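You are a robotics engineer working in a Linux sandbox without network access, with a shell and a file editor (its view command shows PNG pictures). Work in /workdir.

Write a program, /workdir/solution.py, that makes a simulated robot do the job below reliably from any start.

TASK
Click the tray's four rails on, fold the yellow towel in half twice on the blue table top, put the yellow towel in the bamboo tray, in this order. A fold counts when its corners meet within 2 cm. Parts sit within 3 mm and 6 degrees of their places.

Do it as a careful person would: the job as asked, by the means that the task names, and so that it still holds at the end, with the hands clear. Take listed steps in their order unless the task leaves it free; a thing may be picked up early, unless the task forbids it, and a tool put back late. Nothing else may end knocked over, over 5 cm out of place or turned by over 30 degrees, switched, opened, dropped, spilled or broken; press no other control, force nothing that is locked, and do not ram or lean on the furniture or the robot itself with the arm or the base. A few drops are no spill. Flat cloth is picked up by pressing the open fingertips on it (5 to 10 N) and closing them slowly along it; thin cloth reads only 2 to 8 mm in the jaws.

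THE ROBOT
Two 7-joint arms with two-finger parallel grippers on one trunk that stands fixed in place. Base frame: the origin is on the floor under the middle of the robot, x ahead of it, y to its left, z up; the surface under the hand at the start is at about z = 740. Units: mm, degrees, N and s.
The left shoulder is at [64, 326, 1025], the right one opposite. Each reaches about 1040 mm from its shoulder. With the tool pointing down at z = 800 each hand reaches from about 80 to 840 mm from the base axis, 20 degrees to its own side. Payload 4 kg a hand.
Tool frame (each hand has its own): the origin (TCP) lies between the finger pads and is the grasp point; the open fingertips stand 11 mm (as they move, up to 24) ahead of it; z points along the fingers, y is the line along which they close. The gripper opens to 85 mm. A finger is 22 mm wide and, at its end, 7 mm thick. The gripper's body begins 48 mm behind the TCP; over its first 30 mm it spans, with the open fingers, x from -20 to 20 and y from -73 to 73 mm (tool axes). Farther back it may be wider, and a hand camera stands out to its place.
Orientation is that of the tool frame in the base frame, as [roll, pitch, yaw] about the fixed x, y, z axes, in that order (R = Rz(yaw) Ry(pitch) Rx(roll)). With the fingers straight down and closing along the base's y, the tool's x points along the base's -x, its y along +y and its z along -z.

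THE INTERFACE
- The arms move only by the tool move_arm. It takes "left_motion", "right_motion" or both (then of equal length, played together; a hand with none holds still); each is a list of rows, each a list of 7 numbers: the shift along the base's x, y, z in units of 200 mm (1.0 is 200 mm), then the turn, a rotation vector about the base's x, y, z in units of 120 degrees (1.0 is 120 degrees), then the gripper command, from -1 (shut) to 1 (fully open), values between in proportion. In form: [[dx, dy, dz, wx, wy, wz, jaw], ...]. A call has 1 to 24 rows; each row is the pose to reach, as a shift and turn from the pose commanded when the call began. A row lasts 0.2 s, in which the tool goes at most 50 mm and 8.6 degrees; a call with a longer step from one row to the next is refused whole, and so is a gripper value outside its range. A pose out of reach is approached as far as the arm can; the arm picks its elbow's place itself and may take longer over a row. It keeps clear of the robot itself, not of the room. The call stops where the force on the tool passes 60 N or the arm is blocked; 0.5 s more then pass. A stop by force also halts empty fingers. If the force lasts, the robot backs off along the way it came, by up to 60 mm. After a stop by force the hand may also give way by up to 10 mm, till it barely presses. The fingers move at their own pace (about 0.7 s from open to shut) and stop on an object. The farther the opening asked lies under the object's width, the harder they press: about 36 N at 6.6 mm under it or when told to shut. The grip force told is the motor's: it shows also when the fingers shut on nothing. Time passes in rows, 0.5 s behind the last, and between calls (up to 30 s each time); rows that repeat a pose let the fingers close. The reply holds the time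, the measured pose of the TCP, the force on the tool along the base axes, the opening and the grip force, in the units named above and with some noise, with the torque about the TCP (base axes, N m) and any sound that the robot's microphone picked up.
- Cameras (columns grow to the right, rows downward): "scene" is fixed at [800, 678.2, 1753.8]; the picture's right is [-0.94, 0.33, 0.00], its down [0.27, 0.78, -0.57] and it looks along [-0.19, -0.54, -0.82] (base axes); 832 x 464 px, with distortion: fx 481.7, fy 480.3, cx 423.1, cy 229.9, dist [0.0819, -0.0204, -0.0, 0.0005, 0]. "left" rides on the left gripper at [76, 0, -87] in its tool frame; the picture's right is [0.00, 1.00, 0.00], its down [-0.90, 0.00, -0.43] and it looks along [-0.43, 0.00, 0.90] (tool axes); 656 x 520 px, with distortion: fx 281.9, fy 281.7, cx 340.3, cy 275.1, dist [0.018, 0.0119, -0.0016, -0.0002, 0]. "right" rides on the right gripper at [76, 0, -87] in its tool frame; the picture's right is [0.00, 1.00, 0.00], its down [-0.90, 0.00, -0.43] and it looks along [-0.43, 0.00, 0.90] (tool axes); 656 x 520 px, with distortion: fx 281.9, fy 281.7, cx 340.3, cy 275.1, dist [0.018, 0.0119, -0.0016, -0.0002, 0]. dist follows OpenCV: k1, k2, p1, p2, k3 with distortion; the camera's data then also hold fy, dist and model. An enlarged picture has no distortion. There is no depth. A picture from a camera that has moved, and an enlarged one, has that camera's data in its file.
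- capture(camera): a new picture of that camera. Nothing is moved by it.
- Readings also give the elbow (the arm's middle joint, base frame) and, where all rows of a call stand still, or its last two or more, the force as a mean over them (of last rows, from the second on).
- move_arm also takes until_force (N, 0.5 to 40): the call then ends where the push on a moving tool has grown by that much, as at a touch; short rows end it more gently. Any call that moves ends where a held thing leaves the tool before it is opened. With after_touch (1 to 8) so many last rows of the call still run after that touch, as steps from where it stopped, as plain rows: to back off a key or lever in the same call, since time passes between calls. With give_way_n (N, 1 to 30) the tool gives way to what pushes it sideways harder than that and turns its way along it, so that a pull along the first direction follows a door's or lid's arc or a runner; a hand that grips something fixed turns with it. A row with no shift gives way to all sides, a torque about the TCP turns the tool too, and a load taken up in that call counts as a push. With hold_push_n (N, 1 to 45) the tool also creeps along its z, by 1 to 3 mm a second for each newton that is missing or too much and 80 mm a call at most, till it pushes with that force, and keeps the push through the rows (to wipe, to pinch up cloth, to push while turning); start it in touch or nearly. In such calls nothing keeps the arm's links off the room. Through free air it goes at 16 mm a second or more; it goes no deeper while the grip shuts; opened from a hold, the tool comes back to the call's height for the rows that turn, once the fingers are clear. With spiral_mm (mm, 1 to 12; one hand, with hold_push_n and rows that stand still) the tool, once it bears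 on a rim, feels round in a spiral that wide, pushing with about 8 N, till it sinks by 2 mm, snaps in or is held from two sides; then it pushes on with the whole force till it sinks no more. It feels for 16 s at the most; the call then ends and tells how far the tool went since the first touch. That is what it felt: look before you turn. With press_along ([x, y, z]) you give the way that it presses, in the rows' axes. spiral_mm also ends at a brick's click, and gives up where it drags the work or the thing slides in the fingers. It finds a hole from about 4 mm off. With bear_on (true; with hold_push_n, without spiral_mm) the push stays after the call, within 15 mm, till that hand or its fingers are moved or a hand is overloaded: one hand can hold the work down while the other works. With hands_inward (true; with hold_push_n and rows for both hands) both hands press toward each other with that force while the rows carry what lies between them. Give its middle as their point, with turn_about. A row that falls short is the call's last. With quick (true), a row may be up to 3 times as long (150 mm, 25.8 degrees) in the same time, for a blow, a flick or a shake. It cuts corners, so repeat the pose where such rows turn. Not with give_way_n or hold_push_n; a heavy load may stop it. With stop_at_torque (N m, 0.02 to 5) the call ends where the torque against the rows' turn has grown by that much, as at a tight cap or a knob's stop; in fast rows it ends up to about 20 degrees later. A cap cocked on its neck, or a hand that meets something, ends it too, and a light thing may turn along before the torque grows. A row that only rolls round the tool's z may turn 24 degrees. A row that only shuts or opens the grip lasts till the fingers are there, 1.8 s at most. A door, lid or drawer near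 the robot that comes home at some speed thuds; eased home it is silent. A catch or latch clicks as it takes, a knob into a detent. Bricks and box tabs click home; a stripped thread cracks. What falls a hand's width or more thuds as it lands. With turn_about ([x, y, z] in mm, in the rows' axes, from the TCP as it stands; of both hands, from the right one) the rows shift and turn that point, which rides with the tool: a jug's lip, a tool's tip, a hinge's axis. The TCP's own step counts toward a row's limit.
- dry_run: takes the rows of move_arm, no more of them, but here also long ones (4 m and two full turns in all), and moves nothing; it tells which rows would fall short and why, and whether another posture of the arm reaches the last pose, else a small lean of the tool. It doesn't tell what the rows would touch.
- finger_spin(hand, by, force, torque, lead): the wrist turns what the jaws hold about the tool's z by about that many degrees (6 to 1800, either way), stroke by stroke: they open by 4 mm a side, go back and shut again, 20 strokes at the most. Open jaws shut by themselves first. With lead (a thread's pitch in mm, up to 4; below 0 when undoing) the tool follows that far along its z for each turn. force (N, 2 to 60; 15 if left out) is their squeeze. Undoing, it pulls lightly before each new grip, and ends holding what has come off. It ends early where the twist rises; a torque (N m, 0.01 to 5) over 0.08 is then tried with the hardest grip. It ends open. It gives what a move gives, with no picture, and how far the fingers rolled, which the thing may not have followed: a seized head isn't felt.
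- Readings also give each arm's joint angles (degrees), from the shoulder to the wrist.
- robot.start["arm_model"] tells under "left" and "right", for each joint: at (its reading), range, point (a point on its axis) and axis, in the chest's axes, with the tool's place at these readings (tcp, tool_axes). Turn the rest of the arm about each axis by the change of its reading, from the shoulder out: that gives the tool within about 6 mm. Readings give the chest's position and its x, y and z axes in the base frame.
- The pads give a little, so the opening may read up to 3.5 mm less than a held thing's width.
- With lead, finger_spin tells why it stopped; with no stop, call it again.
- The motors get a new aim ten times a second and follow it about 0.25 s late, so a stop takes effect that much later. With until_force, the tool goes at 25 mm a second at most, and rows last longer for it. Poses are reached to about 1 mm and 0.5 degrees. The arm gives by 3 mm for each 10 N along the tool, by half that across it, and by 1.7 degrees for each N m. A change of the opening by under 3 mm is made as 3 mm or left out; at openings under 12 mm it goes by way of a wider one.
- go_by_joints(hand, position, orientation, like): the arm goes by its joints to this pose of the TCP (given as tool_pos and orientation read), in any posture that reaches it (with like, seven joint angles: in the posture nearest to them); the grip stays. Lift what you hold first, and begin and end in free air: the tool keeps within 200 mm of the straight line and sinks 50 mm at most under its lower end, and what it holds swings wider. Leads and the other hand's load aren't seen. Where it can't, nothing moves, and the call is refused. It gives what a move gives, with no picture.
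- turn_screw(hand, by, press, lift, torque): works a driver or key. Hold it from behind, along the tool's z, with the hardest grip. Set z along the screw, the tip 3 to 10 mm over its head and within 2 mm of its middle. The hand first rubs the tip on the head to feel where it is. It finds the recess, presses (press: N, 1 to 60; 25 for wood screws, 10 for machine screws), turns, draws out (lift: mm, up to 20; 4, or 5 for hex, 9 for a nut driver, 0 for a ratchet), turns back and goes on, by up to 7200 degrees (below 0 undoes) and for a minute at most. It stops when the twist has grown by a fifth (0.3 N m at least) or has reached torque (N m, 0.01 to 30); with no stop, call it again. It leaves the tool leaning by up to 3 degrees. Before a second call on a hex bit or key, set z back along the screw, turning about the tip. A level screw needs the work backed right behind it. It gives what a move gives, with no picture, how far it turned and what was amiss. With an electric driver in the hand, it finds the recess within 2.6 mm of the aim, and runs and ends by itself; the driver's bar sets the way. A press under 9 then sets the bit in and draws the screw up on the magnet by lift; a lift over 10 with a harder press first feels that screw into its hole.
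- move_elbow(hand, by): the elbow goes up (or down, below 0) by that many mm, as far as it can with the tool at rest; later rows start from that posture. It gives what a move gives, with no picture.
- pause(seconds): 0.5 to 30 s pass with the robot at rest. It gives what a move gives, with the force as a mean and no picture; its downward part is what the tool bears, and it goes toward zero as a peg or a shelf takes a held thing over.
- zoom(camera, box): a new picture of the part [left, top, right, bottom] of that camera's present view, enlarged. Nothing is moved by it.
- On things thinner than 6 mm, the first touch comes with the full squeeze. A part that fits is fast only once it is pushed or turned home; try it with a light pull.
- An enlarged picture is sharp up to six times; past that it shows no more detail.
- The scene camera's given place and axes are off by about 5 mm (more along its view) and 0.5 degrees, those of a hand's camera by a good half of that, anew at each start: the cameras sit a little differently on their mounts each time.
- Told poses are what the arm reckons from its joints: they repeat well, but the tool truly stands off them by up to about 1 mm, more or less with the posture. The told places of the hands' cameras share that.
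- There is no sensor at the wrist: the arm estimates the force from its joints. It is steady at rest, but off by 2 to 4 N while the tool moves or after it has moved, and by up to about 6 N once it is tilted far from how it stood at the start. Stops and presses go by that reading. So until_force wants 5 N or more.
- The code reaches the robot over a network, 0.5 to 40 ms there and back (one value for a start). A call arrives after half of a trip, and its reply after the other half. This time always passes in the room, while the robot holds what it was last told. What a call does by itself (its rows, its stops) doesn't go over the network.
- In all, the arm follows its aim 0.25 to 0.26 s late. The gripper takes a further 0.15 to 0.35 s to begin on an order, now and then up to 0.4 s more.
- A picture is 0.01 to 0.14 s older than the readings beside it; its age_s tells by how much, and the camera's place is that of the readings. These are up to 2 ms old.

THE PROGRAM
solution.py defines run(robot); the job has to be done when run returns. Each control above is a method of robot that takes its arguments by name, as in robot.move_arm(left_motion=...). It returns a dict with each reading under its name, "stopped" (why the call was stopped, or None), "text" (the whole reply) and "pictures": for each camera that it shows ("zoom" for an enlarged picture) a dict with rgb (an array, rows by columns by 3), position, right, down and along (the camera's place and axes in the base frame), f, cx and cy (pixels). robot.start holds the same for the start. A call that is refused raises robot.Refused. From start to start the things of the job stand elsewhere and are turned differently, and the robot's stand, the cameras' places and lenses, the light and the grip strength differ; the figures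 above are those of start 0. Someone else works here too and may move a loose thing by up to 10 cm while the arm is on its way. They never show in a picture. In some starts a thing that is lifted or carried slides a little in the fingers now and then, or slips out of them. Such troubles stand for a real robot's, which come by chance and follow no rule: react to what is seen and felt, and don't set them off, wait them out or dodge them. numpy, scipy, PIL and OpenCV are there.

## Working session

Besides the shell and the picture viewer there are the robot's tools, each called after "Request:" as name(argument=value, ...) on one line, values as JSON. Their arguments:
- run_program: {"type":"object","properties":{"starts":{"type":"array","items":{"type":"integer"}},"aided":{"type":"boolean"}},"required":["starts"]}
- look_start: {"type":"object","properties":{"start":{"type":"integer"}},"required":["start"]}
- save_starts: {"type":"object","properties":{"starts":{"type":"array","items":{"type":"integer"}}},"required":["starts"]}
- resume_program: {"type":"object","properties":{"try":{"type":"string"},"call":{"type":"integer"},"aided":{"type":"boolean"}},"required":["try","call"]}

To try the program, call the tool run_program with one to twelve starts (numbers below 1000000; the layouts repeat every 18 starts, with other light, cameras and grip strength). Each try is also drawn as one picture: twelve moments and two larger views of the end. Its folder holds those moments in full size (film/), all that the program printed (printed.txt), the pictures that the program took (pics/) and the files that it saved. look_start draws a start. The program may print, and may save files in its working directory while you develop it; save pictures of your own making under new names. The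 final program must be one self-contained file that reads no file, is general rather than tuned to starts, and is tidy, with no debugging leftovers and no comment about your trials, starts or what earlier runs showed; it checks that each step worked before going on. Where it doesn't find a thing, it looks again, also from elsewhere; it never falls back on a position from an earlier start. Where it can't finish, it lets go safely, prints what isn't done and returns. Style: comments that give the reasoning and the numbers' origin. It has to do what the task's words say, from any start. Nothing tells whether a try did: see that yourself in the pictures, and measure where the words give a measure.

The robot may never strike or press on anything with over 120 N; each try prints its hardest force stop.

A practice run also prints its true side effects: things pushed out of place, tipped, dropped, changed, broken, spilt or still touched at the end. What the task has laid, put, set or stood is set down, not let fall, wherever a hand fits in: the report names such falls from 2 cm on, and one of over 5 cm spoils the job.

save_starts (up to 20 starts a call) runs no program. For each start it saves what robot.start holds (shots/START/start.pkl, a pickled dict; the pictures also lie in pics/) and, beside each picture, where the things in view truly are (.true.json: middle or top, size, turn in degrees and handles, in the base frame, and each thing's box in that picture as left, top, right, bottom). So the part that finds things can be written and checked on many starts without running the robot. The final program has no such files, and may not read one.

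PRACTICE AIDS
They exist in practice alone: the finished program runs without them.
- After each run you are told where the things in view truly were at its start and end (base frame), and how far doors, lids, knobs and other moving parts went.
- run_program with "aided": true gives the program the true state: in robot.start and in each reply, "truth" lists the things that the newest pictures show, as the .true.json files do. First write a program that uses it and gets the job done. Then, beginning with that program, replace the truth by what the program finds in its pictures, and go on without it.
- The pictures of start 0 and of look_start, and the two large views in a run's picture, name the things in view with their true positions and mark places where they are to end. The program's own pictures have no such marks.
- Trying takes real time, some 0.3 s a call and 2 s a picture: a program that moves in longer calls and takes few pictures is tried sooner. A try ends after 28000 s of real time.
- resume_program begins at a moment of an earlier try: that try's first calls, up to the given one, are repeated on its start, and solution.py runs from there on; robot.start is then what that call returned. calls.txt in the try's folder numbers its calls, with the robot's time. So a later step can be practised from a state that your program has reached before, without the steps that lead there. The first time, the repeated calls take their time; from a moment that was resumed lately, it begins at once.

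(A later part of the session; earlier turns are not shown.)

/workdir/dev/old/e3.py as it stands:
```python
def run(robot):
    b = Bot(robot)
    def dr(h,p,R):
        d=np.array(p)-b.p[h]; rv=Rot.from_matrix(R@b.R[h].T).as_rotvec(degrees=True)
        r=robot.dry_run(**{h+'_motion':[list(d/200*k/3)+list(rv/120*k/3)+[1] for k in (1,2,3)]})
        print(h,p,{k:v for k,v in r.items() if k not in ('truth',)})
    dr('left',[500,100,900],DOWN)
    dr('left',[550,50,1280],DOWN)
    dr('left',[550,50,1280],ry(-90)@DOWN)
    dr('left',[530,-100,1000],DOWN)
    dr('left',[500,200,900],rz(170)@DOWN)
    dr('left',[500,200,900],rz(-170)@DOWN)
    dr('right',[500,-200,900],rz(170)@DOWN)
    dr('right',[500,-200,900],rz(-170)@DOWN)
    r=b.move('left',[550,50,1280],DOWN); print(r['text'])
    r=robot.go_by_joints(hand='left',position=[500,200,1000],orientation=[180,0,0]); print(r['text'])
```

```bash
cd /workdir/dev; cat tray.py towel.py railwork.py; cat offl.py; cat s.sh sum.sh v.sh
```

```text
# ---------------------------------------------------------------- seeing the tray

TRAY_HALF = np.array([150.0, 113.0])     # outer half length and half width
RIM = 14.0                               # width of the rim; the pins stand on its middle line
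FLOOR_Z, RIM_Z, RAIL_TOP = 748.0, 766.0, 792.0
LONG, SHORT = 210.0, 140.0               # the rails' lengths


def slot(tray, k):
    """Middle, outward direction and rail length of side k of the tray (x, y, heading of its length)."""
    out = way(tray[2] + 90.0 * k)
    return tray[:2] + out * (TRAY_HALF[k % 2] - RIM / 2), out, (SHORT, LONG)[k % 2]


def search_tray(view, middle, reach):
    """The rectangle within reach of middle that has bamboo inside and, on most sides, none outside."""
    cell, best = 3.0, (0.0, None)
    level = grid(middle, 0, (reach + 200, reach + 200), RIM_Z - 8, cell)
    # The towel counts half: it may lie in the tray, but folded once it is also just the tray's size.
    wood = view.sample(level, ramp(view.red, 0.15, 0.3) * (1 - ramp(view.yellow - view.red, 0.3, 0.45) / 2) * view.seen)
    blue = view.sample(level, view.blue)
    n = len(level)
    length, width = np.round(2 * TRAY_HALF / cell).astype(int)
    for heading in np.arange(0.0, 180.0, 2.0):
        turn = cv2.getRotationMatrix2D(((n - 1) / 2, (n - 1) / 2), -heading, 1.0)
        w, b = cv2.warpAffine(wood, turn, (n, n)), cv2.warpAffine(blue, turn, (n, n))
        # The neighbouring table is wood too: only blue all round tells the tray from it.
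        blue_within = cv2.blur(b, (width, length))
        ring = (cv2.blur(b, (width + 10, length + 10)) * (width + 10) * (length + 10)
                - blue_within * width * length) / (10 * (width + length + 10))
        score = (cv2.blur(w, (width, length)) - 4 * blue_within).clip(0) ** 2 * ring
        i, j = np.unravel_index(score.argmax(), score.shape)
        if score[i, j] > best[0]:
            u, v = (np.array([i, j]) - (n - 1) / 2) * cell
            best = (score[i, j], np.array([*(middle + u * way(heading) + v * across(way(heading))), heading]))
    return best[1] if best[0] > 0.2 else None


def tray_outline(view, tray, filled, span):
    """Pixels on the tray's outline against the blue top, each with its side and height."""
    found = []
    for k in range(4):
        _, out, length = slot(tray, k)
        base = tray[:2] + out * TRAY_HALF[k % 2]
        outside = (view.place[:2] - base) @ out
        if abs(outside) < 6:
            continue
        z = TABLE_Z if outside > 0 else RIM_Z       # from outside, the wall's foot is the outline
        t = np.arange(-TRAY_HALF[1 - k % 2] + 6, TRAY_HALF[1 - k % 2] - 5, 3.0)
        if k in filled and outside < 0:
            t = t[np.abs(t) > length / 2 + 4]
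        points = at(base, z) + t[:, None] * at(across(out), 0)
        normals = np.tile(at(out, 0), (len(t), 1))
        points = points + view.edges(points, normals, span)[:, None] * normals
        sides = points[:, None] + np.array([-2.5, 2.5])[None, :, None] * normals[:, None]
        red, yellow = view.sample(sides, view.red), view.sample(sides, view.yellow)
        bamboo = (yellow[:, 0] - red[:, 0] > -0.03) & (yellow[:, 0] - red[:, 0] < 0.35)
        good = view.shows(sides).all(1) & (red[:, 0] - red[:, 1] > 0.17) & bamboo
        found += [(*uv, k, z) for uv in view.pixels(points[good])]
    return np.array(found).reshape(-1, 4)


def fit_tray(views, tray, filled, mount=None):
    """Refine the tray's pose on its outline. Given a mount and views from several headings, the
    camera's mounting error is solved with it. The pose is None if too little of the outline fits."""
    x = np.concatenate([tray, [0.0], [] if mount is None else mount])
    for span in (12.0, 5.0, 2.5):
        outlines = [tray_outline(v, x[:3], filled, span) for v in views]
        if sum(map(len, outlines)) < 20:
            return None, mount

        def misses(x):
            parts = []
            for view, o in zip(views, outlines):
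                if mount is not None:
                    view.correct(x[4:])
                side = o[:, 2].astype(int)
                p = view.on_level(o[:, :2], o[:, 3])[:, :2] - x[:2]
                parts.append((p * way(x[2] + 90.0 * side).T).sum(1) - TRAY_HALF[side % 2] - x[3])
            # x[3] takes up the blur of the edge; the mount is told to about 3 mm and 0.3 degrees.
            parts.append(x[3:] / np.array([0.3, 3, 3, 3, 0.3, 0.3, 0.3])[:len(x) - 3])
            return np.concatenate(parts)

        x = least_squares(misses, x, loss="soft_l1", f_scale=0.3).x
    side = np.concatenate([o[:, 2] for o in outlines]) % 2
    close = np.abs(misses(x)[:len(side)]) < 1.2
    if close.mean() < 0.7 or min((close & (side == a)).sum() for a in (0, 1)) < 10:
        return None, mount
    return x[:3], (None if mount is None else x[4:])


# ---------------------------------------------------------------- seeing the towel

TOWEL = np.array([450.0, 313.0])    # length and width, measured flat
CELL = 2.0


class Shape(namedtuple("Shape", "corners faults")):
    """A quadrilateral. Side k runs from corner k to the next; its fault is how far the outline strays from it."""

    def side(self, k):
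        return self.corners[k % 4], self.corners[(k + 1) % 4]

    def side_middle(self, k):
        return np.mean(self.side(k), axis=0)

    @property
    def size(self):
        """From side 2 to side 0, and from side 3 to side 1."""
        return np.array([dist(self.side_middle(k), self.side_middle(k + 2)) for k in (0, 1)])

    @property
    def lengths(self):
        return np.array([dist(*self.side(k)) for k in range(4)])

    @property
    def skew(self):
        """The difference of the diagonals."""
        return abs(dist(*self.corners[::2]) - dist(*self.corners[1::2]))


def tray_box(tray):
    return np.array([at(tray[:2] + u * way(tray[2]) * TRAY_HALF[0] + v * across(way(tray[2])) * TRAY_HALF[1], z)
                     for u in (-1, 1) for v in (-1, 1) for z in (TABLE_Z, RAIL_TOP)])


def fourfold(image):
    """Edge directions as complex numbers that are alike for edges at right angles."""
    g = ndimage.gaussian_filter(image, 0.8, order=(1, 0)) + 1j * ndimage.gaussian_filter(image, 0.8, order=(0, 1))
    return g ** 4 / (np.abs(g) ** 2 + 1e-9)


class Cloth:
    """The towel from above, on a map of the top whose rows run along x and whose columns run along y."""

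    def __init__(self, bench, view, z=TABLE_Z + 2):
        level = grid(bench.table, 0, TABLE_HALF + 60, z, CELL)
        self.view, self.xy = view, level[..., :2]
        red, self.yellow, seen = view.sample(level, view.red), view.sample(level, view.yellow), view.shows(level)
        dyed = view.sample(level, view.dyed) > 0.5
        # On the blue, all that is reddish is towel. Before wood or the floor only its dye tells it.
        on_blue = seen & (bench.inside(level) > 5) & (view.sample(level, view.region(tray_box(bench.tray))) == 0)
        mask = ndimage.binary_closing(ndimage.binary_opening(dyed, disc(1)), disc(5)) | (on_blue & (red > 0.2))
        labels, count = ndimage.label(ndimage.binary_opening(mask, disc(1)))
        self.mask = ndimage.binary_fill_holes(labels == 1 + np.bincount(labels[dyed], minlength=count + 2)[1:].argmax())
        self.area = self.mask.sum() * CELL ** 2 / TOWEL.prod()      # as a share of the flat towel's
        if self.area < 0.05:
            raise Mishap("the towel is not in the picture")
        self.middle = self.xy[self.mask].mean(0)
        self.whole = seen[ndimage.binary_dilation(self.mask, disc(2))].all()
        self.weave = fourfold(self.yellow) * ndimage.binary_erosion(self.mask, disc(2))
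        contour = max(cv2.findContours(self.mask.astype(np.uint8), cv2.RETR_EXTERNAL, cv2.CHAIN_APPROX_NONE)[0], key=len)
        cells = tuple(contour[:, 0, ::-1].T)
        self.outline = self.xy[cells]
        # The share of a disc round a point of the outline that is cloth: a quarter at a corner, half on a hem.
        share = cv2.filter2D(self.mask.astype(np.float32), -1, disc(20) / disc(20).sum())[cells]
        share += np.linspace(0, 1e-4, len(share))       # no ties
        self.pointed = ramp(-share, -0.40, -0.27) * (share == ndimage.minimum_filter1d(share, 41, mode="wrap"))

    def inner(self, k):
        """A point well on the cloth behind point k of the outline."""
        return self.xy[self.mask & (np.linalg.norm(self.xy - self.outline[k], axis=2) < 42)].mean(0)

    def has_moved(self, view):
        """Whether that picture shows blue top well within the outline, or dye well outside it."""
        level = np.dstack([self.xy, np.full(self.mask.shape, TABLE_Z + 2)])
        depth = CELL * (ndimage.distance_transform_edt(self.mask) - ndimage.distance_transform_edt(~self.mask))
        blue, dyed = view.sample(level, view.blue) > 0.9, view.sample(level, view.dyed) > 0.9
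        # What stands up from the top seems to lie farther out, the more so the lower the camera is.
        margin = 10 if self.shape(0).faults.max() < 8 and self.area > 0.4 else 70
        return (blue & (depth > margin / 3 + 3)).sum() + (dyed & (depth < -margin)).sum() > 150

    def shape(self, toward):
        """The four straight sides that the outline keeps to most. Side 0 faces along the plaid, about
        toward that heading; the others follow to the left. Cloth shears, so each side may be askew."""
        heading = toward + wrap(np.degrees(np.angle(self.weave.sum())) / 4 - toward, 90)
        lines = []
        for k in range(4):
            normals = way(heading + 90 * k + np.arange(-12.0, 12.1))
            out = self.outline @ normals
            levels = out.max(0) - np.arange(0.0, 36.0)[:, None]
            votes = (np.abs(out[:, None] - levels) < 2.5).sum(0)
            i, j = np.unravel_index(votes.argmax(), votes.shape)
            on = self.outline[np.abs(out[:, j] - levels[i, j]) < 4]
            normal = np.linalg.eigh(np.cov(on.T) + 100 * np.eye(2) - 100 * np.outer(normals[:, j], normals[:, j]))[1][:, 0]
            normal *= np.sign(normal @ normals[:, j])
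            lines.append([*normal, on.mean(0) @ normal + CELL / 2])
        lines = np.array(lines)
        corners = np.array([np.linalg.solve(lines[[k - 1, k], :2], lines[[k - 1, k], 2]) for k in range(4)])
        gaps = [np.linalg.norm(np.linspace(a, b, 60)[:, None] - self.outline, axis=2).min(1).max()
                for a, b in zip(corners, np.roll(corners, -1, 0))]
        return Shape(corners, np.maximum(gaps, (self.outline @ lines[:, :2].T - lines[:, 2]).max(0)))


# ---------------------------------------------------------------- handling the tray

BAR_AHEAD = 12.0        # an upright rail's bar is held this far ahead of the TCP: the pads cover it
SEATED_Z = RIM_Z + BAR_HEIGHT[UPRIGHT] + BAR_AHEAD      # the TCP's height on a rail that is home
CARRY_Z = 865.0         # clear of the crumpled towel, which stands 70 high


def update_tray(bench, *views):
    """Measure the tray afresh, and search round its old place if someone has moved it.
    Its sides keep their numbers."""
    tray, _ = fit_tray(views, bench.tray, bench.filled)
    if tray is None:
        rough = search_tray(views[0], bench.tray[:2], 160)
        if rough is None:
            return False
        rough[2] = bench.tray[2] + wrap(rough[2] - bench.tray[2], 180)
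        tray, _ = fit_tray(views, rough, bench.filled)
    if tray is not None:
        bench.tray = tray
    return tray is not None


def locate_tray(bench):
    """Look for the tray where it was, then over the whole top. Returns the picture that showed it."""
    for shift in (None, (-50, -280), (60, -330), (-60, -60), (-120, -400)):
        if shift:
            rough = search_tray(bench.look_at("right", bench.table + shift, 540), bench.table + shift, 330)
            if rough is None:
                continue
            if bench.tray is not None:
                rough[2] = bench.tray[2] + wrap(rough[2] - bench.tray[2], 180)
            bench.tray = rough
        if bench.tray is not None:
            view = bench.look_at("right", bench.tray[:2], 430)
            if update_tray(bench, view):
                return view
    raise Stuck("the tray was not found")


def calibrate_on_tray(bench):
    """The pins take a rail only within 1.5 mm, and the camera's told place is off by 3. Seen from
    three headings the tray must stay put, which gives the camera's true place."""
    for _ in range(3):
        locate_tray(bench)
        bearing = outward("right", bench.tray)
        views = [bench.look_at("right", bench.tray[:2], 300, bearing + turn) for turn in (120, 0, -120)]
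        tray, mount = fit_tray(views, bench.tray, bench.filled, np.zeros(6))
        if tray is not None:
            bench.tray, bench.mount["right"] = tray, mount
            return
    raise Stuck("the tray could not be measured")


def drag_tray(bench, goal):
    """Slide the tray to that pose by the middle of one side, and see where it came to stand."""
    for _ in range(3):
        start = bench.tray.copy()
        if dist(start[:2], goal[:2]) < 12 and abs(goal[2] - start[2]) < 5:
            return
        stages = [start + (goal - start) * t for t in np.linspace(0, 1, 7)]
        # The side that stays nearest the shoulder is the surest to be in reach all the way.
        k = min(range(4), key=lambda k: max(dist(slot(t, k)[0], (420, -326)) for t in stages))
        z = SEATED_Z - 2 if k in bench.filled else FLOOR_Z + TIP + 4
        middle, out, _ = slot(stages[3], k)
        heading = heading_near("right", middle, angle(across(out)), 180) - stages[3][2]
        path = [pose(at(slot(t, k)[0], z), heading + t[2], opening=0) for t in stages]
        bench.move(right=changed(path[0], at(path[0], CARRY_Z), opening=40))
        if not take_hold(bench, "right", changed(path[0], opening=40)):
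            locate_tray(bench)
            continue
        try:
            bench.move(right=path[1:], step=12, turn=4)
        finally:
            bench.grip("right", 40)
            bench.lift("right", CARRY_Z)
        locate_tray(bench)
    if dist(bench.tray[:2], goal[:2]) > 25 or abs(goal[2] - bench.tray[2]) > 12:
        raise Mishap("the tray did not follow the hand")


def take_hold(bench, hand, q):
    """Come down on a rail or the tray's rim, feeling for the last stretch, and shut the jaws on it."""
    bench.move(**{hand: changed(q, shift=-30 * axes(q)[:, 2])})
    # The fingertips may meet the tray's floor or the table a little early, but nothing higher.
    if not bench.move(**{hand: q}, step=5, until_force=12) or bench.q[hand][2] < q[2] + 11:
        bench.grip(hand, 0)
        if holds_bar(bench, hand):
            return True
        bench.grip(hand, q[6])
    bench.lift(hand, CARRY_Z)
    return False


def holds_bar(bench, hand):
    return bench.q[hand][6] < 5 and 10 < bench.width(hand) < 22     # 13 to 15, or 19 over its edges


# ---------------------------------------------------------------- clicking the rails on

def can_reach(hand, xy):
< truncated lines 297-327 >
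...ail.middle, TABLE_Z + BAR_HEIGHT[rail.roll]), pitch=0.0)
    return rail


def loose_rails(bench, skip):
    """Rough places of loose rails: those in the overview, then those that show from elsewhere."""
    def ranked(views):
        found = [f for v in views for f in find_rails(v, bench, v.place[:2] - [60, 0], 450, 4 - len(bench.filled))]
        # One that fell on the tray is in the way. Lying ones come next: they leave room to move the others.
        found.sort(key=lambda f: (f[1] < 0.3, dist(f[0].middle[:2], bench.tray[:2]) > 190,
                                  f[0].roll != LYING, f[0].middle[1]))
        return [rail for rail, _ in found]

    first = ranked(bench.overview)
    yield from first[skip:] + first[:skip]
    for hand, shift in (("left", (90, 200)), ("right", (90, -200)), ("left", (-170, 50)), ("right", (-120, -380))):
        yield from ranked([bench.look_at(hand, bench.table + shift, 480)])


def spot_rail(bench, skip):
    """A loose rail and the hand that is to take it, which has measured it."""
    for rough in loose_rails(bench, skip):
        hand = hand_for(rough)
        if not can_reach(hand, rough.middle):
            hand = min(HANDS, key=lambda h: dist(rough.middle, SHOULDER[h]))
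        rail = measure_rail(bench, hand, rough)
        if rail and hand_for(rail) != hand and can_reach(OTHER[hand], rail.middle):
            hand = OTHER[hand]
            rail = measure_rail(bench, hand, rail)
        if rail:
            return hand, rail
    raise Mishap("no loose rail was found")


def pick_rail(bench, hand, rail, along, lean=(0.0, 0.0)):
    """Take the rail that far from its middle along its heading and lift it. Returns the grasp."""
    point = rail.middle + along * axis_of(rail)
    lean = lean + np.clip(rail.pitch, -25, 25) * way(rail.heading)
    q = reaching(hand, point, heading_near(hand, rail.middle, rail.heading, 180), lean, 34)
    # A rail that lies flat is taken with the fingertips 2 mm over the table.
    q[:3] = point - axes(q)[:, 2] * (BAR_AHEAD if rail.roll == UPRIGHT else TIP + 2 - BAR_HEIGHT[rail.roll])
    bench.move(**{hand: changed(q, shift=-90 * axes(q)[:, 2])})
    if not take_hold(bench, hand, q):
        raise Mishap("the jaws missed the rail")
    q = bench.q[hand].copy()
    bench.lift(hand, CARRY_Z)
    return q


def free_place(bench, hand):
    """Middle and heading for a rail on the open top, where both hands reach it."""
    cell = 5.0
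    level = grid((520, 0), 0, (300, 450), TABLE_Z, cell)
    votes = sum(v.sample(level, 2.0 * v.blue - v.seen) for v in bench.overview)
    room = ndimage.distance_transform_edt((votes > 0) & (bench.inside(level) > 20)) * cell
    spots = np.array([p for p in level[::3, ::3, :2].reshape(-1, 2)
                      if p[0] > 330 and all(dist(p, SHOULDER[h][:2]) < 670 for h in HANDS)])
    places = []
    for heading in range(0, 180, 15):
        line = spots[:, None] + np.linspace(-LONG / 2, LONG / 2, 15)[:, None] * way(heading)
        clear = ndimage.map_coordinates(room, np.moveaxis(line - level[0, 0, :2], 2, 0) / cell, order=1).min(1)
        # 55 mm all round is room enough; beyond that the shorter way is better.
        merit = np.minimum(clear, 55) - 0.01 * np.linalg.norm(spots - bench.q[hand][:2], axis=1)
        places.append((merit.max(), heading, spots[merit.argmax()]))
    _, heading, spot = max(places)
    return spot, heading_near(hand, spot, heading, 180)


def set_down(bench, hand, along=0.0):
    """Put the held rail, whose middle lies that far toward the camera, on a free part of the top."""
    spot, heading = free_place(bench, hand)
    q = pose(at(spot - along * way(heading), CARRY_Z), heading, opening=0)
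    bench.lift(hand, CARRY_Z)
    bench.move(**{hand: q})
    bench.move(**{hand: changed(q, at(q, 800))})
    bench.move(**{hand: changed(q, at(q, 752))}, step=5, until_force=6)
    bench.grip(hand, 36)
    bench.lift(hand, CARRY_Z)


def move_rail(bench, hand, rail, shift):
    """Move a rail into the open: from the top's edge, from on top of something, or toward the other hand.
    shift moves the grasp along it."""
    ends = rail_ends(rail)
    inner = 1.0 if bench.inside(ends[0]) > bench.inside(ends[1]) else -1.0
    along = np.clip(shift + inner * (rail.length / 2 - 60) * (bench.inside(ends).min() < 12),
                    35 - rail.length / 2, rail.length / 2 - 35)     # between the posts
    point, side = rail.middle[:2] + along * way(rail.heading), across(way(rail.heading))
    # Things stand 6 cm beyond the edge, and the knuckles are as wide: the hand leans away from them.
    side *= np.sign(bench.inside(point - side) - bench.inside(point + side))
    grasp = pick_rail(bench, hand, rail, along, 15 * side * (bench.inside(point) < 30))
    set_down(bench, hand, -along * way(rail.heading) @ way(grasp[3]))


def hand_over(bench, rail):
    """The left hand takes the rail and passes it to the right one. Each leans 45 degrees toward the
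    other, so the rail comes a quarter turn nearer to upright."""
    grasp = pick_rail(bench, "left", rail, -30.0)      # between the middle and a short rail's post
    place = np.array([max(bench.table[0] - 120, 480.0), bench.table[1] + 30, CARRY_Z + 15])
    turned = abs(wrap(grasp[3] - rail.heading)) > 90
    giver = pose(place, -180.0 * turned, (0, -45), 0)
    giver[:3] += [-30, 0, 0] - axes(giver)[:, 2] * (grasp[2] - rail.middle[2])
    taker = pose(place, 0, (0, 45), 40)
    taker[:3] += [12, 0, 0] - axes(taker)[:, 2] * BAR_AHEAD
    ready = changed(taker, shift=-90 * axes(taker)[:, 2])
    bench.move(left=giver, right=ready)
    bench.move(right=taker, step=25)
    bench.grip("right", 0)
    if not holds_bar(bench, "right"):
        bench.grip("right", 40)
        bench.move(right=ready)
        raise Mishap("the right hand missed the rail")
    bench.grip("left", 40)
    bench.move(left=changed(bench.q["left"], shift=-90 * axes(giver)[:, 2]))


def rail_in_hand(view, q, length):
    """How far toward the camera the held rail's middle lies from the TCP, from where its end shows."""
    evidence = (2 * rail_coloured(view) - 1) * view.seen
    shifts = np.arange(-40.0, 106.0 - length / 2, 0.25)     # the picture ends 107 ahead of the TCP
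    rails = [Rail(q[:3] + at(s * way(q[3]), -BAR_AHEAD), q[3], length, UPRIGHT) for s in shifts]
    merits = [(evidence[window] * cover).sum() for window, cover in (rail_mask(view, r) for r in rails)]
    k = int(np.argmax(ndimage.gaussian_filter1d(merits, 2.0)))
    if not 4 < k < len(shifts) - 4 or rail_score(view, evidence, rails[k])[1] < -0.1:
        raise Mishap("the rail does not sit right in the hand")
    return shifts[k] + 1.2      # its rounded end makes it look that much shorter


def seat_rail(bench, length):
    """Press the rail that the right hand holds onto the pins of a free side, until it clicks."""
    sides = [k for k in range(4) if k not in bench.filled and slot(bench.tray, k)[2] == length]
    if not sides:
        raise Mishap("the rail's length was misjudged")
    k = max(sides, key=lambda k: dist(slot(bench.tray, k)[0], SHOULDER["right"][:2]))
    for attempt in range(4):
        middle, out, _ = slot(bench.tray, k)
        heading = heading_near("right", middle, angle(across(out)), 180)
        # The whole tray only fits in the picture crosswise. From the last pose, the held rail's end
        # shows against the tray's light floor.
        looks = [(heading, 30, 1000)]
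        if length == LONG:
            looks = [(heading_near("right", middle, heading + 90, 180), 30, 1000), (heading, 100, 970)]
        views, before = [], bench.tray
        for turn, back, z in looks:
            bench.move(right=pose(at(before[:2] - back * way(turn), z), turn, opening=0), left=aside("left"))
            views.append(bench.look("right"))
        if not update_tray(bench, *views):
            raise Mishap("the tray is not where it was")
        if dist(before[:2], bench.tray[:2]) > 25:
            continue
        shift = rail_in_hand(views[-1], bench.q["right"], length)
        middle, out, _ = slot(bench.tray, k)
        heading += wrap(angle(across(out)) - heading, 180)
        # The posts meet the pins' tips 10 mm above home.
        home = pose(at(middle - shift * way(heading), SEATED_Z), heading, opening=0)
        bench.move(right=[changed(home, shift=(0, 0, z)) for z in (60, 28)])
        clicks = bench.clicks
        if bench.move(right=changed(home, shift=(0, 0, -12)), step=3, until_force=8):
            feel = {"spiral_mm": 3} if attempt else {}
            bench.move(right=bench.q["right"], rest=8, hold_push_n=30 + 3 * attempt, **feel)
        if bench.clicks > clicks:
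            bench.filled.add(k)
            bench.grip("right", 40)
            bench.lift("right", CARRY_Z)
            return
        bench.lift("right", CARRY_Z)
    raise Mishap("the rail did not click home")


def empty_hands(bench):
    """After a mishap, a rail that a hand still holds goes back on the table."""
    for hand in sorted(HANDS, key=lambda h: holds_bar(bench, h)):
        if holds_bar(bench, hand):
            bench.move(**{OTHER[hand]: aside(OTHER[hand])})
            set_down(bench, hand)
        elif bench.q[hand][6] < 5 or bench.q[hand][2] < CARRY_Z - 5:
            bench.grip(hand, 40)
            bench.lift(hand, CARRY_Z + 40)


def check_rails(bench):
    """Strike off each side whose rail does not show in its place."""
    view = locate_tray(bench)
    evidence = (2 * rail_coloured(view) - 1) * view.seen
    bench.filled = {k for k in bench.filled if rail_score(view, evidence, seated_rail(bench.tray, k))[1] > 0.45}


def bring_tray_in_reach(bench):
    sides = [slot(bench.tray, k)[0] for k in range(4) if k not in bench.filled]
    beyond = max(dist(m, SHOULDER["right"][:2]) for m in sides) - 690
    if beyond > 0:
        if bench.tray_home is None:
            bench.tray_home = bench.tray.copy()
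        drag_tray(bench, bench.tray - [*(beyond + 25) * way(outward("right", bench.tray)), 0])
    return beyond > 0


def click_rails_on(bench):
    calibrate_on_tray(bench)
    mishaps = 0     # in a row; what fails again is tried with another grasp, then with another rail
    for _ in range(32):
        try:
            empty_hands(bench)
            if len(bench.filled) == 4:
                check_rails(bench)
            if len(bench.filled) == 4:
                return
            if not update_tray(bench, bench.look_over()[1]):
                locate_tray(bench)
            if bring_tray_in_reach(bench):
                continue
            hand, rail = spot_rail(bench, mishaps // 5)
            if (mishaps > 1 or hand != hand_for(rail) or foot_of(rail) > TABLE_Z + 1
                    or bench.inside(rail_ends(rail)).min() < 12):
                move_rail(bench, hand, rail, (0, 0, 35, -35, 0)[mishaps % 5])
            elif hand == "left":
                hand_over(bench, rail)
            else:       # a little toward the camera, so that even a long rail's end is in the picture
                pick_rail(bench, hand, rail, 14 * way(heading_near(hand, rail.middle, rail.heading, 180) - rail.heading)[0])
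            if holds_bar(bench, "right") and rail.roll != OVERTURNED:
                seat_rail(bench, rail.length)
            mishaps = 0
        except Mishap as mishap:
            print("Trying again, because", mishap)
            mishaps += 1
    raise Stuck("not all rails went on")


def survey(bench):
    for hand in HANDS:
        bench.reset_posture(hand, viewing(hand, (560.0, 280.0 * SIDE[hand], TABLE_Z), 0, 560))
    bench.move(**{h: changed(bench.q[h], opening=85) for h in HANDS})
    bench.table = find_table([bench.look(hand) for hand in HANDS])
# offline walk through the fold routines with a fake robot: reach and wrist roll
import re,sys
src=''.join(open(f'/workdir/dev/{f}.py').read() for f in 'lib tray rails railwork towel towelwork'.split()); exec(src)
def arm(hand,q):
    z=axes(q)[:,2]; w=q[:3]-WRIST*z; line=w-SHOULDER[hand]; span=np.linalg.norm(line); line/=span
    a=np.arccos(np.clip((span**2+FOREARM**2-UPPER_ARM**2)/(2*span*FOREARM),-1,1)); f=line*np.cos(a)-unit(UP-line[2]*line)*np.sin(a)
    x0=unit(f-(f@z)*z); x=axes(q)[:,0]
    return w,w-FOREARM*f,span,np.degrees(np.arccos(f@z)),np.degrees(np.arctan2(np.cross(x,x0)@z,x@x0))
class Fake(Bench):
    def __init__(s,table,tray): s.table=np.array(table,float); s.tray=np.array(tray,float); s.q={h:aside(h) for h in HANDS}
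    def width(s,h): return 2.5
    def look(s,h): return None
    def go_empty(s,drift=0,**g): s.move(**g)
    def move(s,step=0,rest=0,**g):
        P_={h:np.atleast_2d(g[h]) for h in HANDS if h in g}; n=len(next(iter(P_.values())))
        for i in (range(n) if n<6 or len(P_)==2 and P_['left'][0][6]==0 else [n-1]):
            for h in P_: s.q[h]=P_[h][i]
            A={h:arm(h,s.q[h]) for h in HANDS}
            pts={h:np.vstack([np.linspace(A[h][1],A[h][0],12),np.linspace(A[h][0],s.q[h][:3],12)]) for h in HANDS}
            print(' | '.join('%4d %4d %3d h%4d l%3d %3d sp%3d b%3d r%4d'%(*(tip_of(s.q[h])-[0,0,740]),s.q[h][3],*s.q[h][4:6],*A[h][2:]) for h in HANDS),'gap %d'%np.linalg.norm(pts['left'][:,None]-pts['right'],axis=2).min())
def find_corner(b,v,g,o): return g
def dbg_corners(*a): pass
dbg_mark=dbg_scoop=dbg_corners
R=lambda x0,x1,y0,y1:Shape(np.array([[x1,y0],[x1,y1],[x0,y1],[x0,y0]],float),np.zeros(4))
if __name__=='__main__':
    B=Fake((571,-65),(598,-350,92)); print('F1'); first_fold(B,R(390,703,-165,285)); m=B.towel
    print('F2'); second_fold(B,R(m[0]-112,m[0]+112,m[1]-156,m[1]+156)); m=B.towel; B.tray=np.array([480,-250,90.])
    print('ST'); S=R(-78,78,-112,112); stow(B,Shape(m+S.corners@np.array([way(P['H']-90),way(P['H'])]),S.faults))
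#!/bin/sh
# s.sh RUN FROM [starts]: the log of each start from the line that matches FROM
cd /workdir; R=$1; P=$2; shift; shift
for d in $(if [ $# = 0 ]; then ls -d runs/${R}_*; else for s in "$@"; do echo runs/${R}_start$s; done; fi); do echo "== $d"; sed -n "/$P/,\$p" $d/log.txt | grep -v "reset\|press_down\|< carry\|drag_tray\|^$" | cut -c1-170; done
#!/bin/sh
# sum.sh RUN: the towel stage in short
cd /workdir; for d in runs/$1_*; do echo "== $d $(sed -n '/RAILS DONE/,/SPREAD/p' $d/log.txt | grep -o 'see [01]\.[0-9]*\|side [0-9]\|Trying again.*' | sed 's/see //; s/Trying again, because/!/' | cut -c1-40 | tr '\n' ' ')"; grep -A12 "FAILED" $d/log.txt | tail -2; sed -n '/SPREAD/,$p' $d/log.txt | grep "see\|FOLD\|SPREAD\|STOWED\|PRINT\|STOP" | sed 's/^\[[0-9]* [0-9]*s\] //; s/\[\[.*\]\]//; s/\. / /g; s/\.[0-9]\([] ]\)/\1/g' | tr '\n' '|' | sed 's/  */ /g'; echo; done
#!/bin/sh
# v.sh RUN [cols] [width] [pattern]: log, and montage of the drawn maps and of the pictures that match
cd /workdir; R=$(ls -d runs/$1* | head -1); grep -v KEPT $R/log.txt | cut -c1-200; grep KEPT $R/log.txt | tail -1; tail -1 $R/calls.txt | cut -c1-60
python3 dev/mont.py pics/m.png ${2:-3} ${3:-472} $(ls $R/c[0-9]*.png) $(ls $R/pics/*.png | grep -v /000_ | grep "${4:-zoom}")
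```

```bash
cd /workdir/dev; python3 offl.py; cat ed.py; cat e3.py
```

```text
F1
 683  269  71 h   0 l  0  -2 sp631 b 64 r   2 |  410  269  71 h   0 l  0  -2 sp711 b 85 r -60 gap 117
 683  269   1 h   0 l  0  -2 sp622 b 56 r   2 |  410  269   1 h   0 l  0  -2 sp703 b 76 r -60 gap 150
 683  269   1 h   0 l  0  -2 sp622 b 56 r   2 |  410  269   1 h   0 l  0  -2 sp703 b 76 r -60 gap 150
 683  242   1 h   0 l  0  -2 sp624 b 56 r   4 |  410  242   1 h   0 l  0  -2 sp680 b 70 r -59 gap 149
 683  231  53 h   0 l  0  10 sp645 b 68 r  18 |  410  231  53 h   0 l  0  10 sp611 b 50 r -50 gap 130
 604  230 177 h  27 l -4   8 sp623 b 79 r  42 |  361  106 177 h  27 l -4   8 sp549 b 60 r -18 gap 189
 499  241 310 h  54 l -5   4 sp600 b 91 r  67 |  339   20 310 h  54 l -5   4 sp571 b 83 r   8 gap 251
 398  252 444 h  76 l -1   0 sp604 b105 r  88 |  334  -12 444 h  76 l -3   2 sp645 b106 r  29 gap 273
 335  261 444 h  90 l -2   0 sp572 b105 r 102 |  335  -11 444 h  90 l -1   3 sp639 b104 r  42 gap 274
 375  261 416 h  90 l -4   0 sp576 b102 r 101 |  375  -11 416 h  90 l -4   0 sp653 b106 r  46 gap 273
 455  261 389 h  90 l -4   0 sp606 b 99 r  98 |  455  -11 389 h  90 l -2   1 sp671 b103 r  52 gap 273
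 687  261 186 h  90 l -3   0 sp688 b 89 r  95 |  687  -11 186 h  90 l  3   3 sp709 b 86 r  64 gap 274
 592  261 188 h  90 l -3   0 sp598 b 74 r  96 |  592  -11 188 h  90 l -3   0 sp673 b 85 r  60 gap 273
 519  265 150 h  90 l -7   0 sp541 b 68 r  96 |  519   -7 150 h  90 l -7   0 sp624 b 77 r  58 gap 273
 468  265  84 h  90 l-10   0 sp488 b 57 r  96 |  468   -7  84 h  90 l-10   0 sp579 b 66 r  58 gap 273
 456  265  10 h  90 l-12   0 sp468 b 46 r  95 |  456   -7  10 h  90 l-12   0 sp563 b 57 r  60 gap 273
 450  265  10 h  90 l-12   0 sp462 b 46 r  95 |  450   -7  10 h  90 l-12   0 sp558 b 57 r  60 gap 273
 445  265  11 h  90 l-12   0 sp457 b 45 r  95 |  445   -7  11 h  90 l-12   0 sp554 b 56 r  59 gap 273
 440  265  11 h  90 l-12   0 sp453 b 45 r  95 |  440   -7  11 h  90 l-12   0 sp550 b 56 r  59 gap 273
 435  265  11 h  90 l-12   0 sp448 b 44 r  95 |  435   -7  11 h  90 l-12   0 sp546 b 55 r  59 gap 273
 435  265  41 h  90 l-12   0 sp453 b 48 r  96 |  435   -7  41 h  90 l-12   0 sp550 b 59 r  58 gap 273
 435  265  91 h  90 l-12   0 sp464 b 56 r  96 |  435   -7  91 h  90 l-12   0 sp560 b 65 r  57 gap 273
 435  265 125 h  90 l  0   0 sp414 b 45 r  99 |  435   -7 125 h  90 l  0   0 sp519 b 55 r  49 gap 273
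F2
 615  -15  71 h   0 l  0   2 sp667 b 72 r  33 |  400 -400 256 h   0 l  0   0 sp459 b 68 r  12 gap 428
 615  -15   1 h   0 l  0   2 sp658 b 64 r  33 |  400 -400 256 h   0 l  0   0 sp459 b 68 r  12 gap 427
 615  -15   1 h   0 l  0   2 sp658 b 64 r  33 |  400 -400 256 h   0 l  0   0 sp459 b 68 r  12 gap 427
 615   11   1 h   0 l  0   2 sp644 b 62 r  32 |  400 -400 256 h   0 l  0   0 sp459 b 68 r  12 gap 451
 607   11  56 h   0 l  0   2 sp644 b 66 r  32 |  400 -400 256 h   0 l  0   0 sp459 b 68 r  12 gap 447
 607   11  56 h   0 l  0   2 sp644 b 66 r  32 |  517  -34 182 h-180 l  0  58 sp459 b 64 r-131 gap 108
 607   11  56 h   0 l  0   2 sp644 b 66 r  32 |  517  -19  32 h-180 l  0  58 sp460 b 58 r-111 gap 109
 607   11  56 h   0 l  0   2 sp644 b 66 r  32 |  517   29  32 h-180 l  0  58 sp465 b 57 r-112 gap 95
 607   11  56 h   0 l  0   2 sp644 b 66 r  32 |  443   12  25 h-180 l  0  58 sp392 b 57 r -96 gap 170
 607   11  56 h   0 l  0   2 sp644 b 66 r  32 |  443   -5   7 h-180 l  0  58 sp394 b 57 r -93 gap 178
 615   17  36 h   0 l  0  -4 sp625 b 58 r  24 |  443   17  37 h-180 l  0  52 sp390 b 50 r-104 gap 173
 648   59 123 h  19 l  1  -3 sp650 b 70 r  41 |  486    2 124 h-160 l-14  41 sp518 b 62 r-141 gap 173
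 672   81 215 h  39 l  1  -2 sp692 b 87 r  60 |  538  -26 218 h-141 l-21  27 sp647 b 91 r-151 gap 172
 686   80 308 h  55 l  9  -4 sp704 b 90 r  76 |  588  -60 312 h-124 l-12  19 sp700 b104 r-143 gap 175
 692   69 308 h  65 l 10  -4 sp704 b 88 r  87 |  620  -85 312 h-115 l -5  14 sp702 b101 r-132 gap 176
 656   86 280 h  65 l  1   0 sp709 b 98 r  86 |  583  -69 284 h-115 l-13  11 sp701 b105 r-135 gap 174
 584  120 253 h  65 l  1   0 sp626 b 79 r  86 |  511  -35 257 h-115 l-18   8 sp667 b 99 r-139 gap 172
 432  191 122 h  65 l  1   0 sp420 b 44 r  84 |  359   35 126 h-115 l-15   7 sp526 b 63 r-145 gap 172
 503  158 129 h  65 l  1   0 sp496 b 52 r  85 |  428    3 120 h-115 l-13   6 sp552 b 65 r-142 gap 172
 548  137 103 h  65 l  2  -1 sp523 b 50 r  85 |  470  -16  96 h-115 l-34  15 sp637 b 90 r-129 gap 172
 579  122  58 h  65 l  4  -1 sp538 b 45 r  86 |  499  -29  54 h-115 l-45  23 sp691 b105 r-126 gap 173
 584  120  10 h  65 l  4  -2 sp533 b 39 r  85 |  503  -31  14 h-115 l-47  27 sp698 b105 r-123 gap 174
 589  118  10 h  65 l  4  -2 sp539 b 39 r  86 |  499  -30  18 h-115 l-47  27 sp694 b104 r-123 gap 174
 593  116  10 h  65 l  4  -2 sp543 b 40 r  86 |  498  -29  20 h-115 l-47  27 sp693 b104 r-123 gap 174
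 598  114   9 h  65 l  4  -2 sp548 b 41 r  86 |  497  -29  21 h-115 l-47  27 sp692 b104 r-123 gap 174
 602  112   8 h  65 l  4  -2 sp553 b 41 r  86 |  496  -28  23 h-115 l-47  27 sp690 b103 r-123 gap 174
 602  112  38 h  65 l  4  -2 sp557 b 45 r  86 |  534  -46  23 h-115 l-47  27 sp724 b114 r-129 gap 178
 602  112  88 h  65 l  4  -2 sp567 b 51 r  86 |  534  -46  73 h-115 l-47  27 sp720 b116 r-130 gap 178
 602  112 125 h  65 l  0   0 sp604 b 65 r  86 |  534  -46 125 h -75 l  0   0 sp574 b 61 r-105 gap 172
ST
 486  166  70 h  65 l  2  -1 sp452 b 39 r  85 |  413   10  70 h-115 l  2  -1 sp494 b 45 r-162 gap 172
 486  166   0 h  65 l  2  -1 sp439 b 28 r  85 |  413   10   0 h-115 l  2  -1 sp482 b 35 r-163 gap 172
 486  166   0 h  65 l  2  -1 sp439 b 28 r  85 |  413   10   0 h-115 l  2  -1 sp482 b 35 r-163 gap 172
 513  153   0 h  65 l  2  -1 sp469 b 32 r  85 |  440   -2   0 h-115 l  2  -1 sp493 b 36 r-160 gap 172
 562  130  97 h  65 l  0   0 sp554 b 56 r  86 |  489  -25  97 h-115 l  0   0 sp541 b 54 r-150 gap 172
 585  119 183 h  65 l  0   0 sp607 b 71 r  86 |  513  -36 183 h-115 l  0   0 sp582 b 68 r-147 gap 172
 611 -164 183 h  90 l  8  -8 sp701 b 76 r 131 |  611 -336 183 h -90 l  0   0 sp594 b 70 r -88 gap 175
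 611 -164 128 h  90 l  5  -5 sp709 b 78 r 131 |  611 -336 128 h -90 l  0   0 sp575 b 62 r -88 gap 174
 536 -164 110 h  90 l  0   0 sp698 b 82 r 136 |  536 -336 110 h -90 l  0   0 sp498 b 51 r -88 gap 172
 496 -164  60 h  90 l  0   0 sp662 b 69 r 138 |  496 -336  60 h -90 l  0   0 sp445 b 39 r -88 gap 172
 463 -164  28 h  90 l  0   0 sp636 b 61 r 140 |  463 -336  28 h -90 l  0   0 sp406 b 30 r -88 gap 172
 442 -164  22 h  90 l  0   0 sp622 b 58 r 142 |  442 -336  22 h -90 l  0   0 sp384 b 27 r -88 gap 172
 446 -164  14 h  90 l  0   0 sp624 b 58 r 142 |  446 -336  14 h -90 l  0   0 sp387 b 26 r -88 gap 172
 440 -164  13 h  90 l  0   0 sp620 b 57 r 142 |  440 -336  13 h -90 l  0   0 sp381 b 25 r -88 gap 172
 435 -164  13 h  90 l  0   0 sp617 b 57 r 142 |  435 -336  13 h -90 l  0   0 sp376 b 25 r -88 gap 172
 430 -164  12 h  90 l  0   0 sp615 b 56 r 143 |  430 -336  12 h -90 l  0   0 sp371 b 24 r -88 gap 172
 426 -164  11 h  90 l  0   0 sp612 b 56 r 143 |  426 -336  11 h -90 l  0   0 sp367 b 23 r -88 gap 172
 426 -164  41 h  90 l  0   0 sp615 b 59 r 143 |  426 -336  41 h -90 l  0   0 sp373 b 28 r -88 gap 172
 426 -164  91 h  90 l  0   0 sp625 b 65 r 143 |  426 -336  91 h -90 l  0   0 sp388 b 38 r -88 gap 172
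 426 -164 125 h  90 l  0   0 sp633 b 70 r 143 |  426 -336 125 h -90 l  0   0 sp401 b 44 r -88 gap 172
def sub(f,a,b,c=1):
    f='/workdir/dev/'+f; s=open(f).read(); assert a in s,(f,a); open(f,'w').write(s.replace(a,b) if c==0 else s.replace(a,b,c))
def cut(f,a,b,new):
    f='/workdir/dev/'+f; s=open(f).read(); i=s.index(a); j=s.index(b,i) if b else len(s); open(f,'w').write(s[:i]+new+s[j:])
def TC(A):
    A.robot.capture(camera='scene'); return np.array(truth('towel')[0]['own_corners'])
def zp(A,hs):
    for h in hs: A.robot.zoom(camera=h,box=[200,195,480,405])
def go(A,sts,**k): A.move(**{h:[s[h] for s in sts] for h in sts[0]},**k)
def edge_pinch(A,E,d,hd,depth,margin,lean,push,pic=0,n=5):
    """E: hand -> point on the edge, d inward, hd: hand -> heading"""
    w0=depth+margin
    Q=lambda z,w:{h:reaching(h,at(E[h]+d*(depth-w/2),z),hd[h],lean*d,w) for h in E}
    A.go_empty(30,**{h:Q(850,w0).get(h,aside(h)) for h in HANDS}); A.move(**Q(748,w0))
    A.move(**{h:A.q[h] for h in E},rest=6,hold_push_n=push)
    log('  pressed',[(tip_of(A.q[h])[2],np.array(A.reply[h+'_ft_force']),A.reply[h+'_wrist_torque']) for h in E])
    q0={h:A.q[h].copy() for h in E}
    ws=np.linspace(w0-4,0,max(2,int(w0/n)))
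    for part in ((ws[ws>22],ws[ws<=22]) if pic else (ws,)):
        A.move(**{h:[changed(q0[h],opening=w,shift=at(d*(w0-w)/2,A.q[h][2]-q0[h][2])) for w in part] for h in E},rest=2,hold_push_n=push)
        if pic: zp(A,E)
    return {h:tip_of(A.q[h])[:2] for h in E}
def show(A,tag,c0):
    c=TC(A); D=np.linalg.norm(c[:,None]-c,axis=2).round().astype(int)
    log(tag,str((c-[0,0,740]).round().astype(int).tolist()).replace(', ',','),[D[0,1],D[1,2],D[2,3],D[3,0],D[0,2],D[1,3]],'w',A.width('left'),A.width('right'),'top',int(truth('towel')[0]['top_z']-740)); return c
def flip(A,E,G,d,hd,depth=45,margin=8,lean=1.5,push=10,pic=1,zend=6,op=24,arc=.85):
    P=edge_pinch(A,E,d,hd,depth,margin,lean,push,pic); show(A,' pinched',0); log('   tips',list(P.values()),'goal',list(G.values()))
    r=np.mean([dist(P[h],G[h]) for h in P])/2
    S=lambda t,z,w=0.:{h:reaching(h,at(P[h]+t*(G[h]-P[h]),740+z),hd[h],opening=w) for h in P}
    go(A,[S(.03,20)]+[S(.5-.5*np.cos(a),r*arc*np.sin(a)) for a in np.radians((35,65,90))],step=15); show(A,' top',0)
    if pic: zp(A,P)
    go(A,[S(.5-.5*np.cos(a),r*arc*np.sin(a)) for a in np.radians((115,145))]+[S(1,zend+12),S(1,zend)],step=15); show(A,' down',0)
    if pic: zp(A,P)
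    go(A,[S(1,zend,op)]); go(A,[S(1,70,op)],step=15); go(A,[S(1,70,85)]); c=show(A,'FLIP',0)
    if pic: zp(A,P)
    return c
def outw(hd): return {'left':hd,'right':hd-180}
def pair(mid,hd,gap,z,w=0.,lean=(0,0)): return {h:reaching(h,at(mid+SIDE[h]*way(hd)*gap/2,740+z),outw(hd)[h],np.array(lean,float),w) for h in HANDS}
def sfold(A,S,x0=440,y=80,depth=40,al=14,margin=14,lean=3,push=12,short=4,zend=7,pic=1):
    # S.side(0): the hems; side(3): the near side edge, from the crease end to the hems
    a,b=S.side(3); e=unit(a-b); d=-across(e); hd=90+wrap(angle(e)-90)
    E={'left':a-(al+12)*e,'right':b+al*e}
    P=edge_pinch(A,E,d,outw(hd),depth,margin,lean,push,pic); c=show(A,' pinched',0); log('   tips',list(P.values()))
    held=np.argsort(np.linalg.norm(c[:,:2]-P['right'],axis=1)); L=313-depth; gap=dist(*P.values()); mid=(P['left']+P['right'])/2; X=np.array([1.,0]); o=np.array([x0,y])
    go(A,[pair(mid+d*20,hd,gap,50),pair(mid+d*.4*L,hd,gap,.8*L),pair(mid+d*.4*L,hd,gap,L+40)],step=20); show(A,' up',0)
    go(A,[pair(o-70*X,90,gap,L+30)],step=20,rest=3); show(A,' swung',0)
    go(A,[pair(o+5*X,90,gap,L-5),pair(o+(L/2+30)*X,90,gap,L/2-8)],step=15); c=show(A,' laid',0)
    for h in HANDS: A.robot.capture(camera=h)
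    p2=c[held[2:],:2].mean(0); g=p2+[short,al+gap/2]; r=L/2; f=g+r*X
    go(A,[pair(f+r*.95*np.cos(t)*X,90,gap,r*.95*np.sin(t)) for t in np.radians((100,130,155))]+[pair(g,90,gap,zend+14),pair(g,90,gap,zend)],step=15); show(A,' down',0); log('   tip',tip_of(A.q['right']))
    if pic: zp(A,HANDS)
    go(A,[pair(g+8*X,90,gap,zend,22)]); go(A,[pair(g+8*X,90,gap,70,22)],step=15); go(A,[pair(g+8*X,90,gap,70,85)]); c=show(A,'SFOLD',0)
    if pic: zp(A,HANDS)
def restow(A,S,depth=48,al=26,margin=12,lean=4,push=12,pic=1,x1=600,y=80):
    b,a=S.side(0); e=unit(a-b); d=across(e); hd=angle(e)
    E={'left':a-al*e,'right':b+al*e}
    P=edge_pinch(A,E,d,outw(hd),depth,margin,lean,push,pic); c=show(A,' pinched',0)
    L=S.size[0]-depth; gap=dist(*P.values()); mid=(P['left']+P['right'])/2; X=np.array([1.,0]); o=np.array([x1-L,y])
    go(A,[pair(mid+d*.5*L,hd,gap,L*.9),pair(o-40*X,90,gap,L+50)],step=15); show(A,' up',0); zoom(A,(*o,800),160)
    go(A,[pair(o-30*X,90,gap,L+15),pair(o+10*X,90,gap,L-8),pair(o+L*X,90,gap,18),pair(o+L*X,90,gap,4)],step=15); show(A,' down',0)
    go(A,[pair(o+(L+10)*X,90,gap,4,36)]); go(A,[pair(o+(L+10)*X,90,gap,70,36)],step=15); go(A,[pair(o+(L+10)*X,90,gap,70,85)]); show(A,'STOW',0)
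    if pic: zp(A,HANDS)
def ahead_of(w): return 24-13*(w/85)**2
def scoop_pose(p,z,d,hd,lean,w):
    q=pose(at(p,740+z),hd,lean*d,w); n=at(d*np.cos(np.radians(lean)),np.sin(np.radians(lean)))
    q[:3]+=n*w/2-ahead_of(w)*axes(q)[:,2]; return q
def sfold2(A,S,o=(500,0),H=135,depth=42,al=14,lift=55,LE=58,bite=26,pic=1,zend=14):
    a,b=S.side(3); e=unit(a-b); d=-across(e); hd=90+wrap(angle(e)-90); z0=1+7*np.sin(np.radians(LE))
    P=edge_pinch(A,{'left':a-26*e},d,outw(hd),depth,12,2,12,0); show(A,' pinched',0)
    A.move(left=changed(A.q['left'],shift=at(-8*e,lift)),step=12); pa=tip_of(A.q['left'])[:2]
    s0=b+e*((pa-b)@e-90)
    B=lambda p,w,z=z0:scoop_pose(p,z,d,hd-180,LE,w)
    A.move(right=B(s0-40*d,70,80)); A.move(right=B(s0-25*d,70)); c=show(A,' ready',0); zp(A,['right']); A.robot.capture(camera='right')
    A.move(right=B(s0+(bite+8)*d,70),step=10); zp(A,['right']); zoom(A,(*s0,760),170)
    end=b+al*e+bite*d
    A.move(right=[B(end,50)],step=8); show(A,' slid',0); zp(A,['right'])
    A.move(right=[B(end,w) for w in (40,30,22,14,6,0)],rest=2); A.move(right=B(end,0,20)); c=show(A,' shut',0); zp(A,['right']); log('   tip',tip_of(A.q['right']))
    if A.width('right')<.5: raise Mishap('missed')
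    pb=tip_of(A.q['right'])[:2]; gap=(pa-pb)@e+8; mid=pb+e*gap/2
    held=np.argsort(np.linalg.norm(c[:,:2]-pb,axis=1)); r1=c[held[:2],:2].mean(0)-pb; bite=-(r1@d)/np.sin(np.radians(LE)); al=-(r1@e); log('  bite',bite,al)
    L=313-bite; X=way(H-90); o=np.array(o,float); dd=depth-bite
    def pr(mid,hd,z,lean,back=0.,down=0.,w=0.):
        e=way(hd); d=-across(e)
        return {'left':tip_pose(at(mid+e*gap/2+d*back,740+z-down),hd,(0,0),w),'right':scoop_pose(mid-e*gap/2,z,d,hd-180,lean,w)}
    go(A,[pr(mid+d*25,hd,90,45,dd*.7,dd*.7),pr(mid+d*.4*L,hd,.8*L,25,0,dd),pr(mid+d*.4*L,hd,L+40,10,0,dd)],step=20); show(A,' up',0)
    go(A,[pr(o-70*X,H,L+30,10,0,dd)],step=20,rest=3); show(A,' swung',0); zoom(A,(*o,880),260)
    r=313/2-bite
    go(A,[pr(o+5*X,H,L-5,10,0,dd),pr(o+(L-r+30)*X,H,r-8,10,0,dd)],step=15); c=show(A,' laid',0)
    for h in HANDS: A.robot.capture(camera=h)
    p2=c[held[2:],:2].mean(0); g=p2+bite*X+(al+gap/2)*way(H); f=g+r*X
    go(A,[pr(f+r*.97*np.cos(np.radians(t))*X,H,r*.97*np.sin(np.radians(t))+4,le,-dd*np.cos(np.radians(t)),dd*np.sin(np.radians(t))) for t,le in ((100,20),(130,40),(155,52))]+[pr(g,H,zend,LE,dd,5)],step=15); show(A,' down',0); log('   tip',tip_of(A.q['right']))
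    zp(A,HANDS)
    go(A,[pr(g,H,zend,LE,dd+8,5,22)])
    go(A,[{'left':changed(A.q['left'],shift=(0,0,z)),'right':pr(g-s*X,H,zend+u,LE,0,0,22)['right']} for z,s,u in ((30,bite+12,0),(80,bite+20,50))],step=10); c=show(A,'SFOLD',0)
    A.move(**{h:changed(A.q[h],shift=(0,0,60),lean=(0,0),opening=85) for h in HANDS})
```

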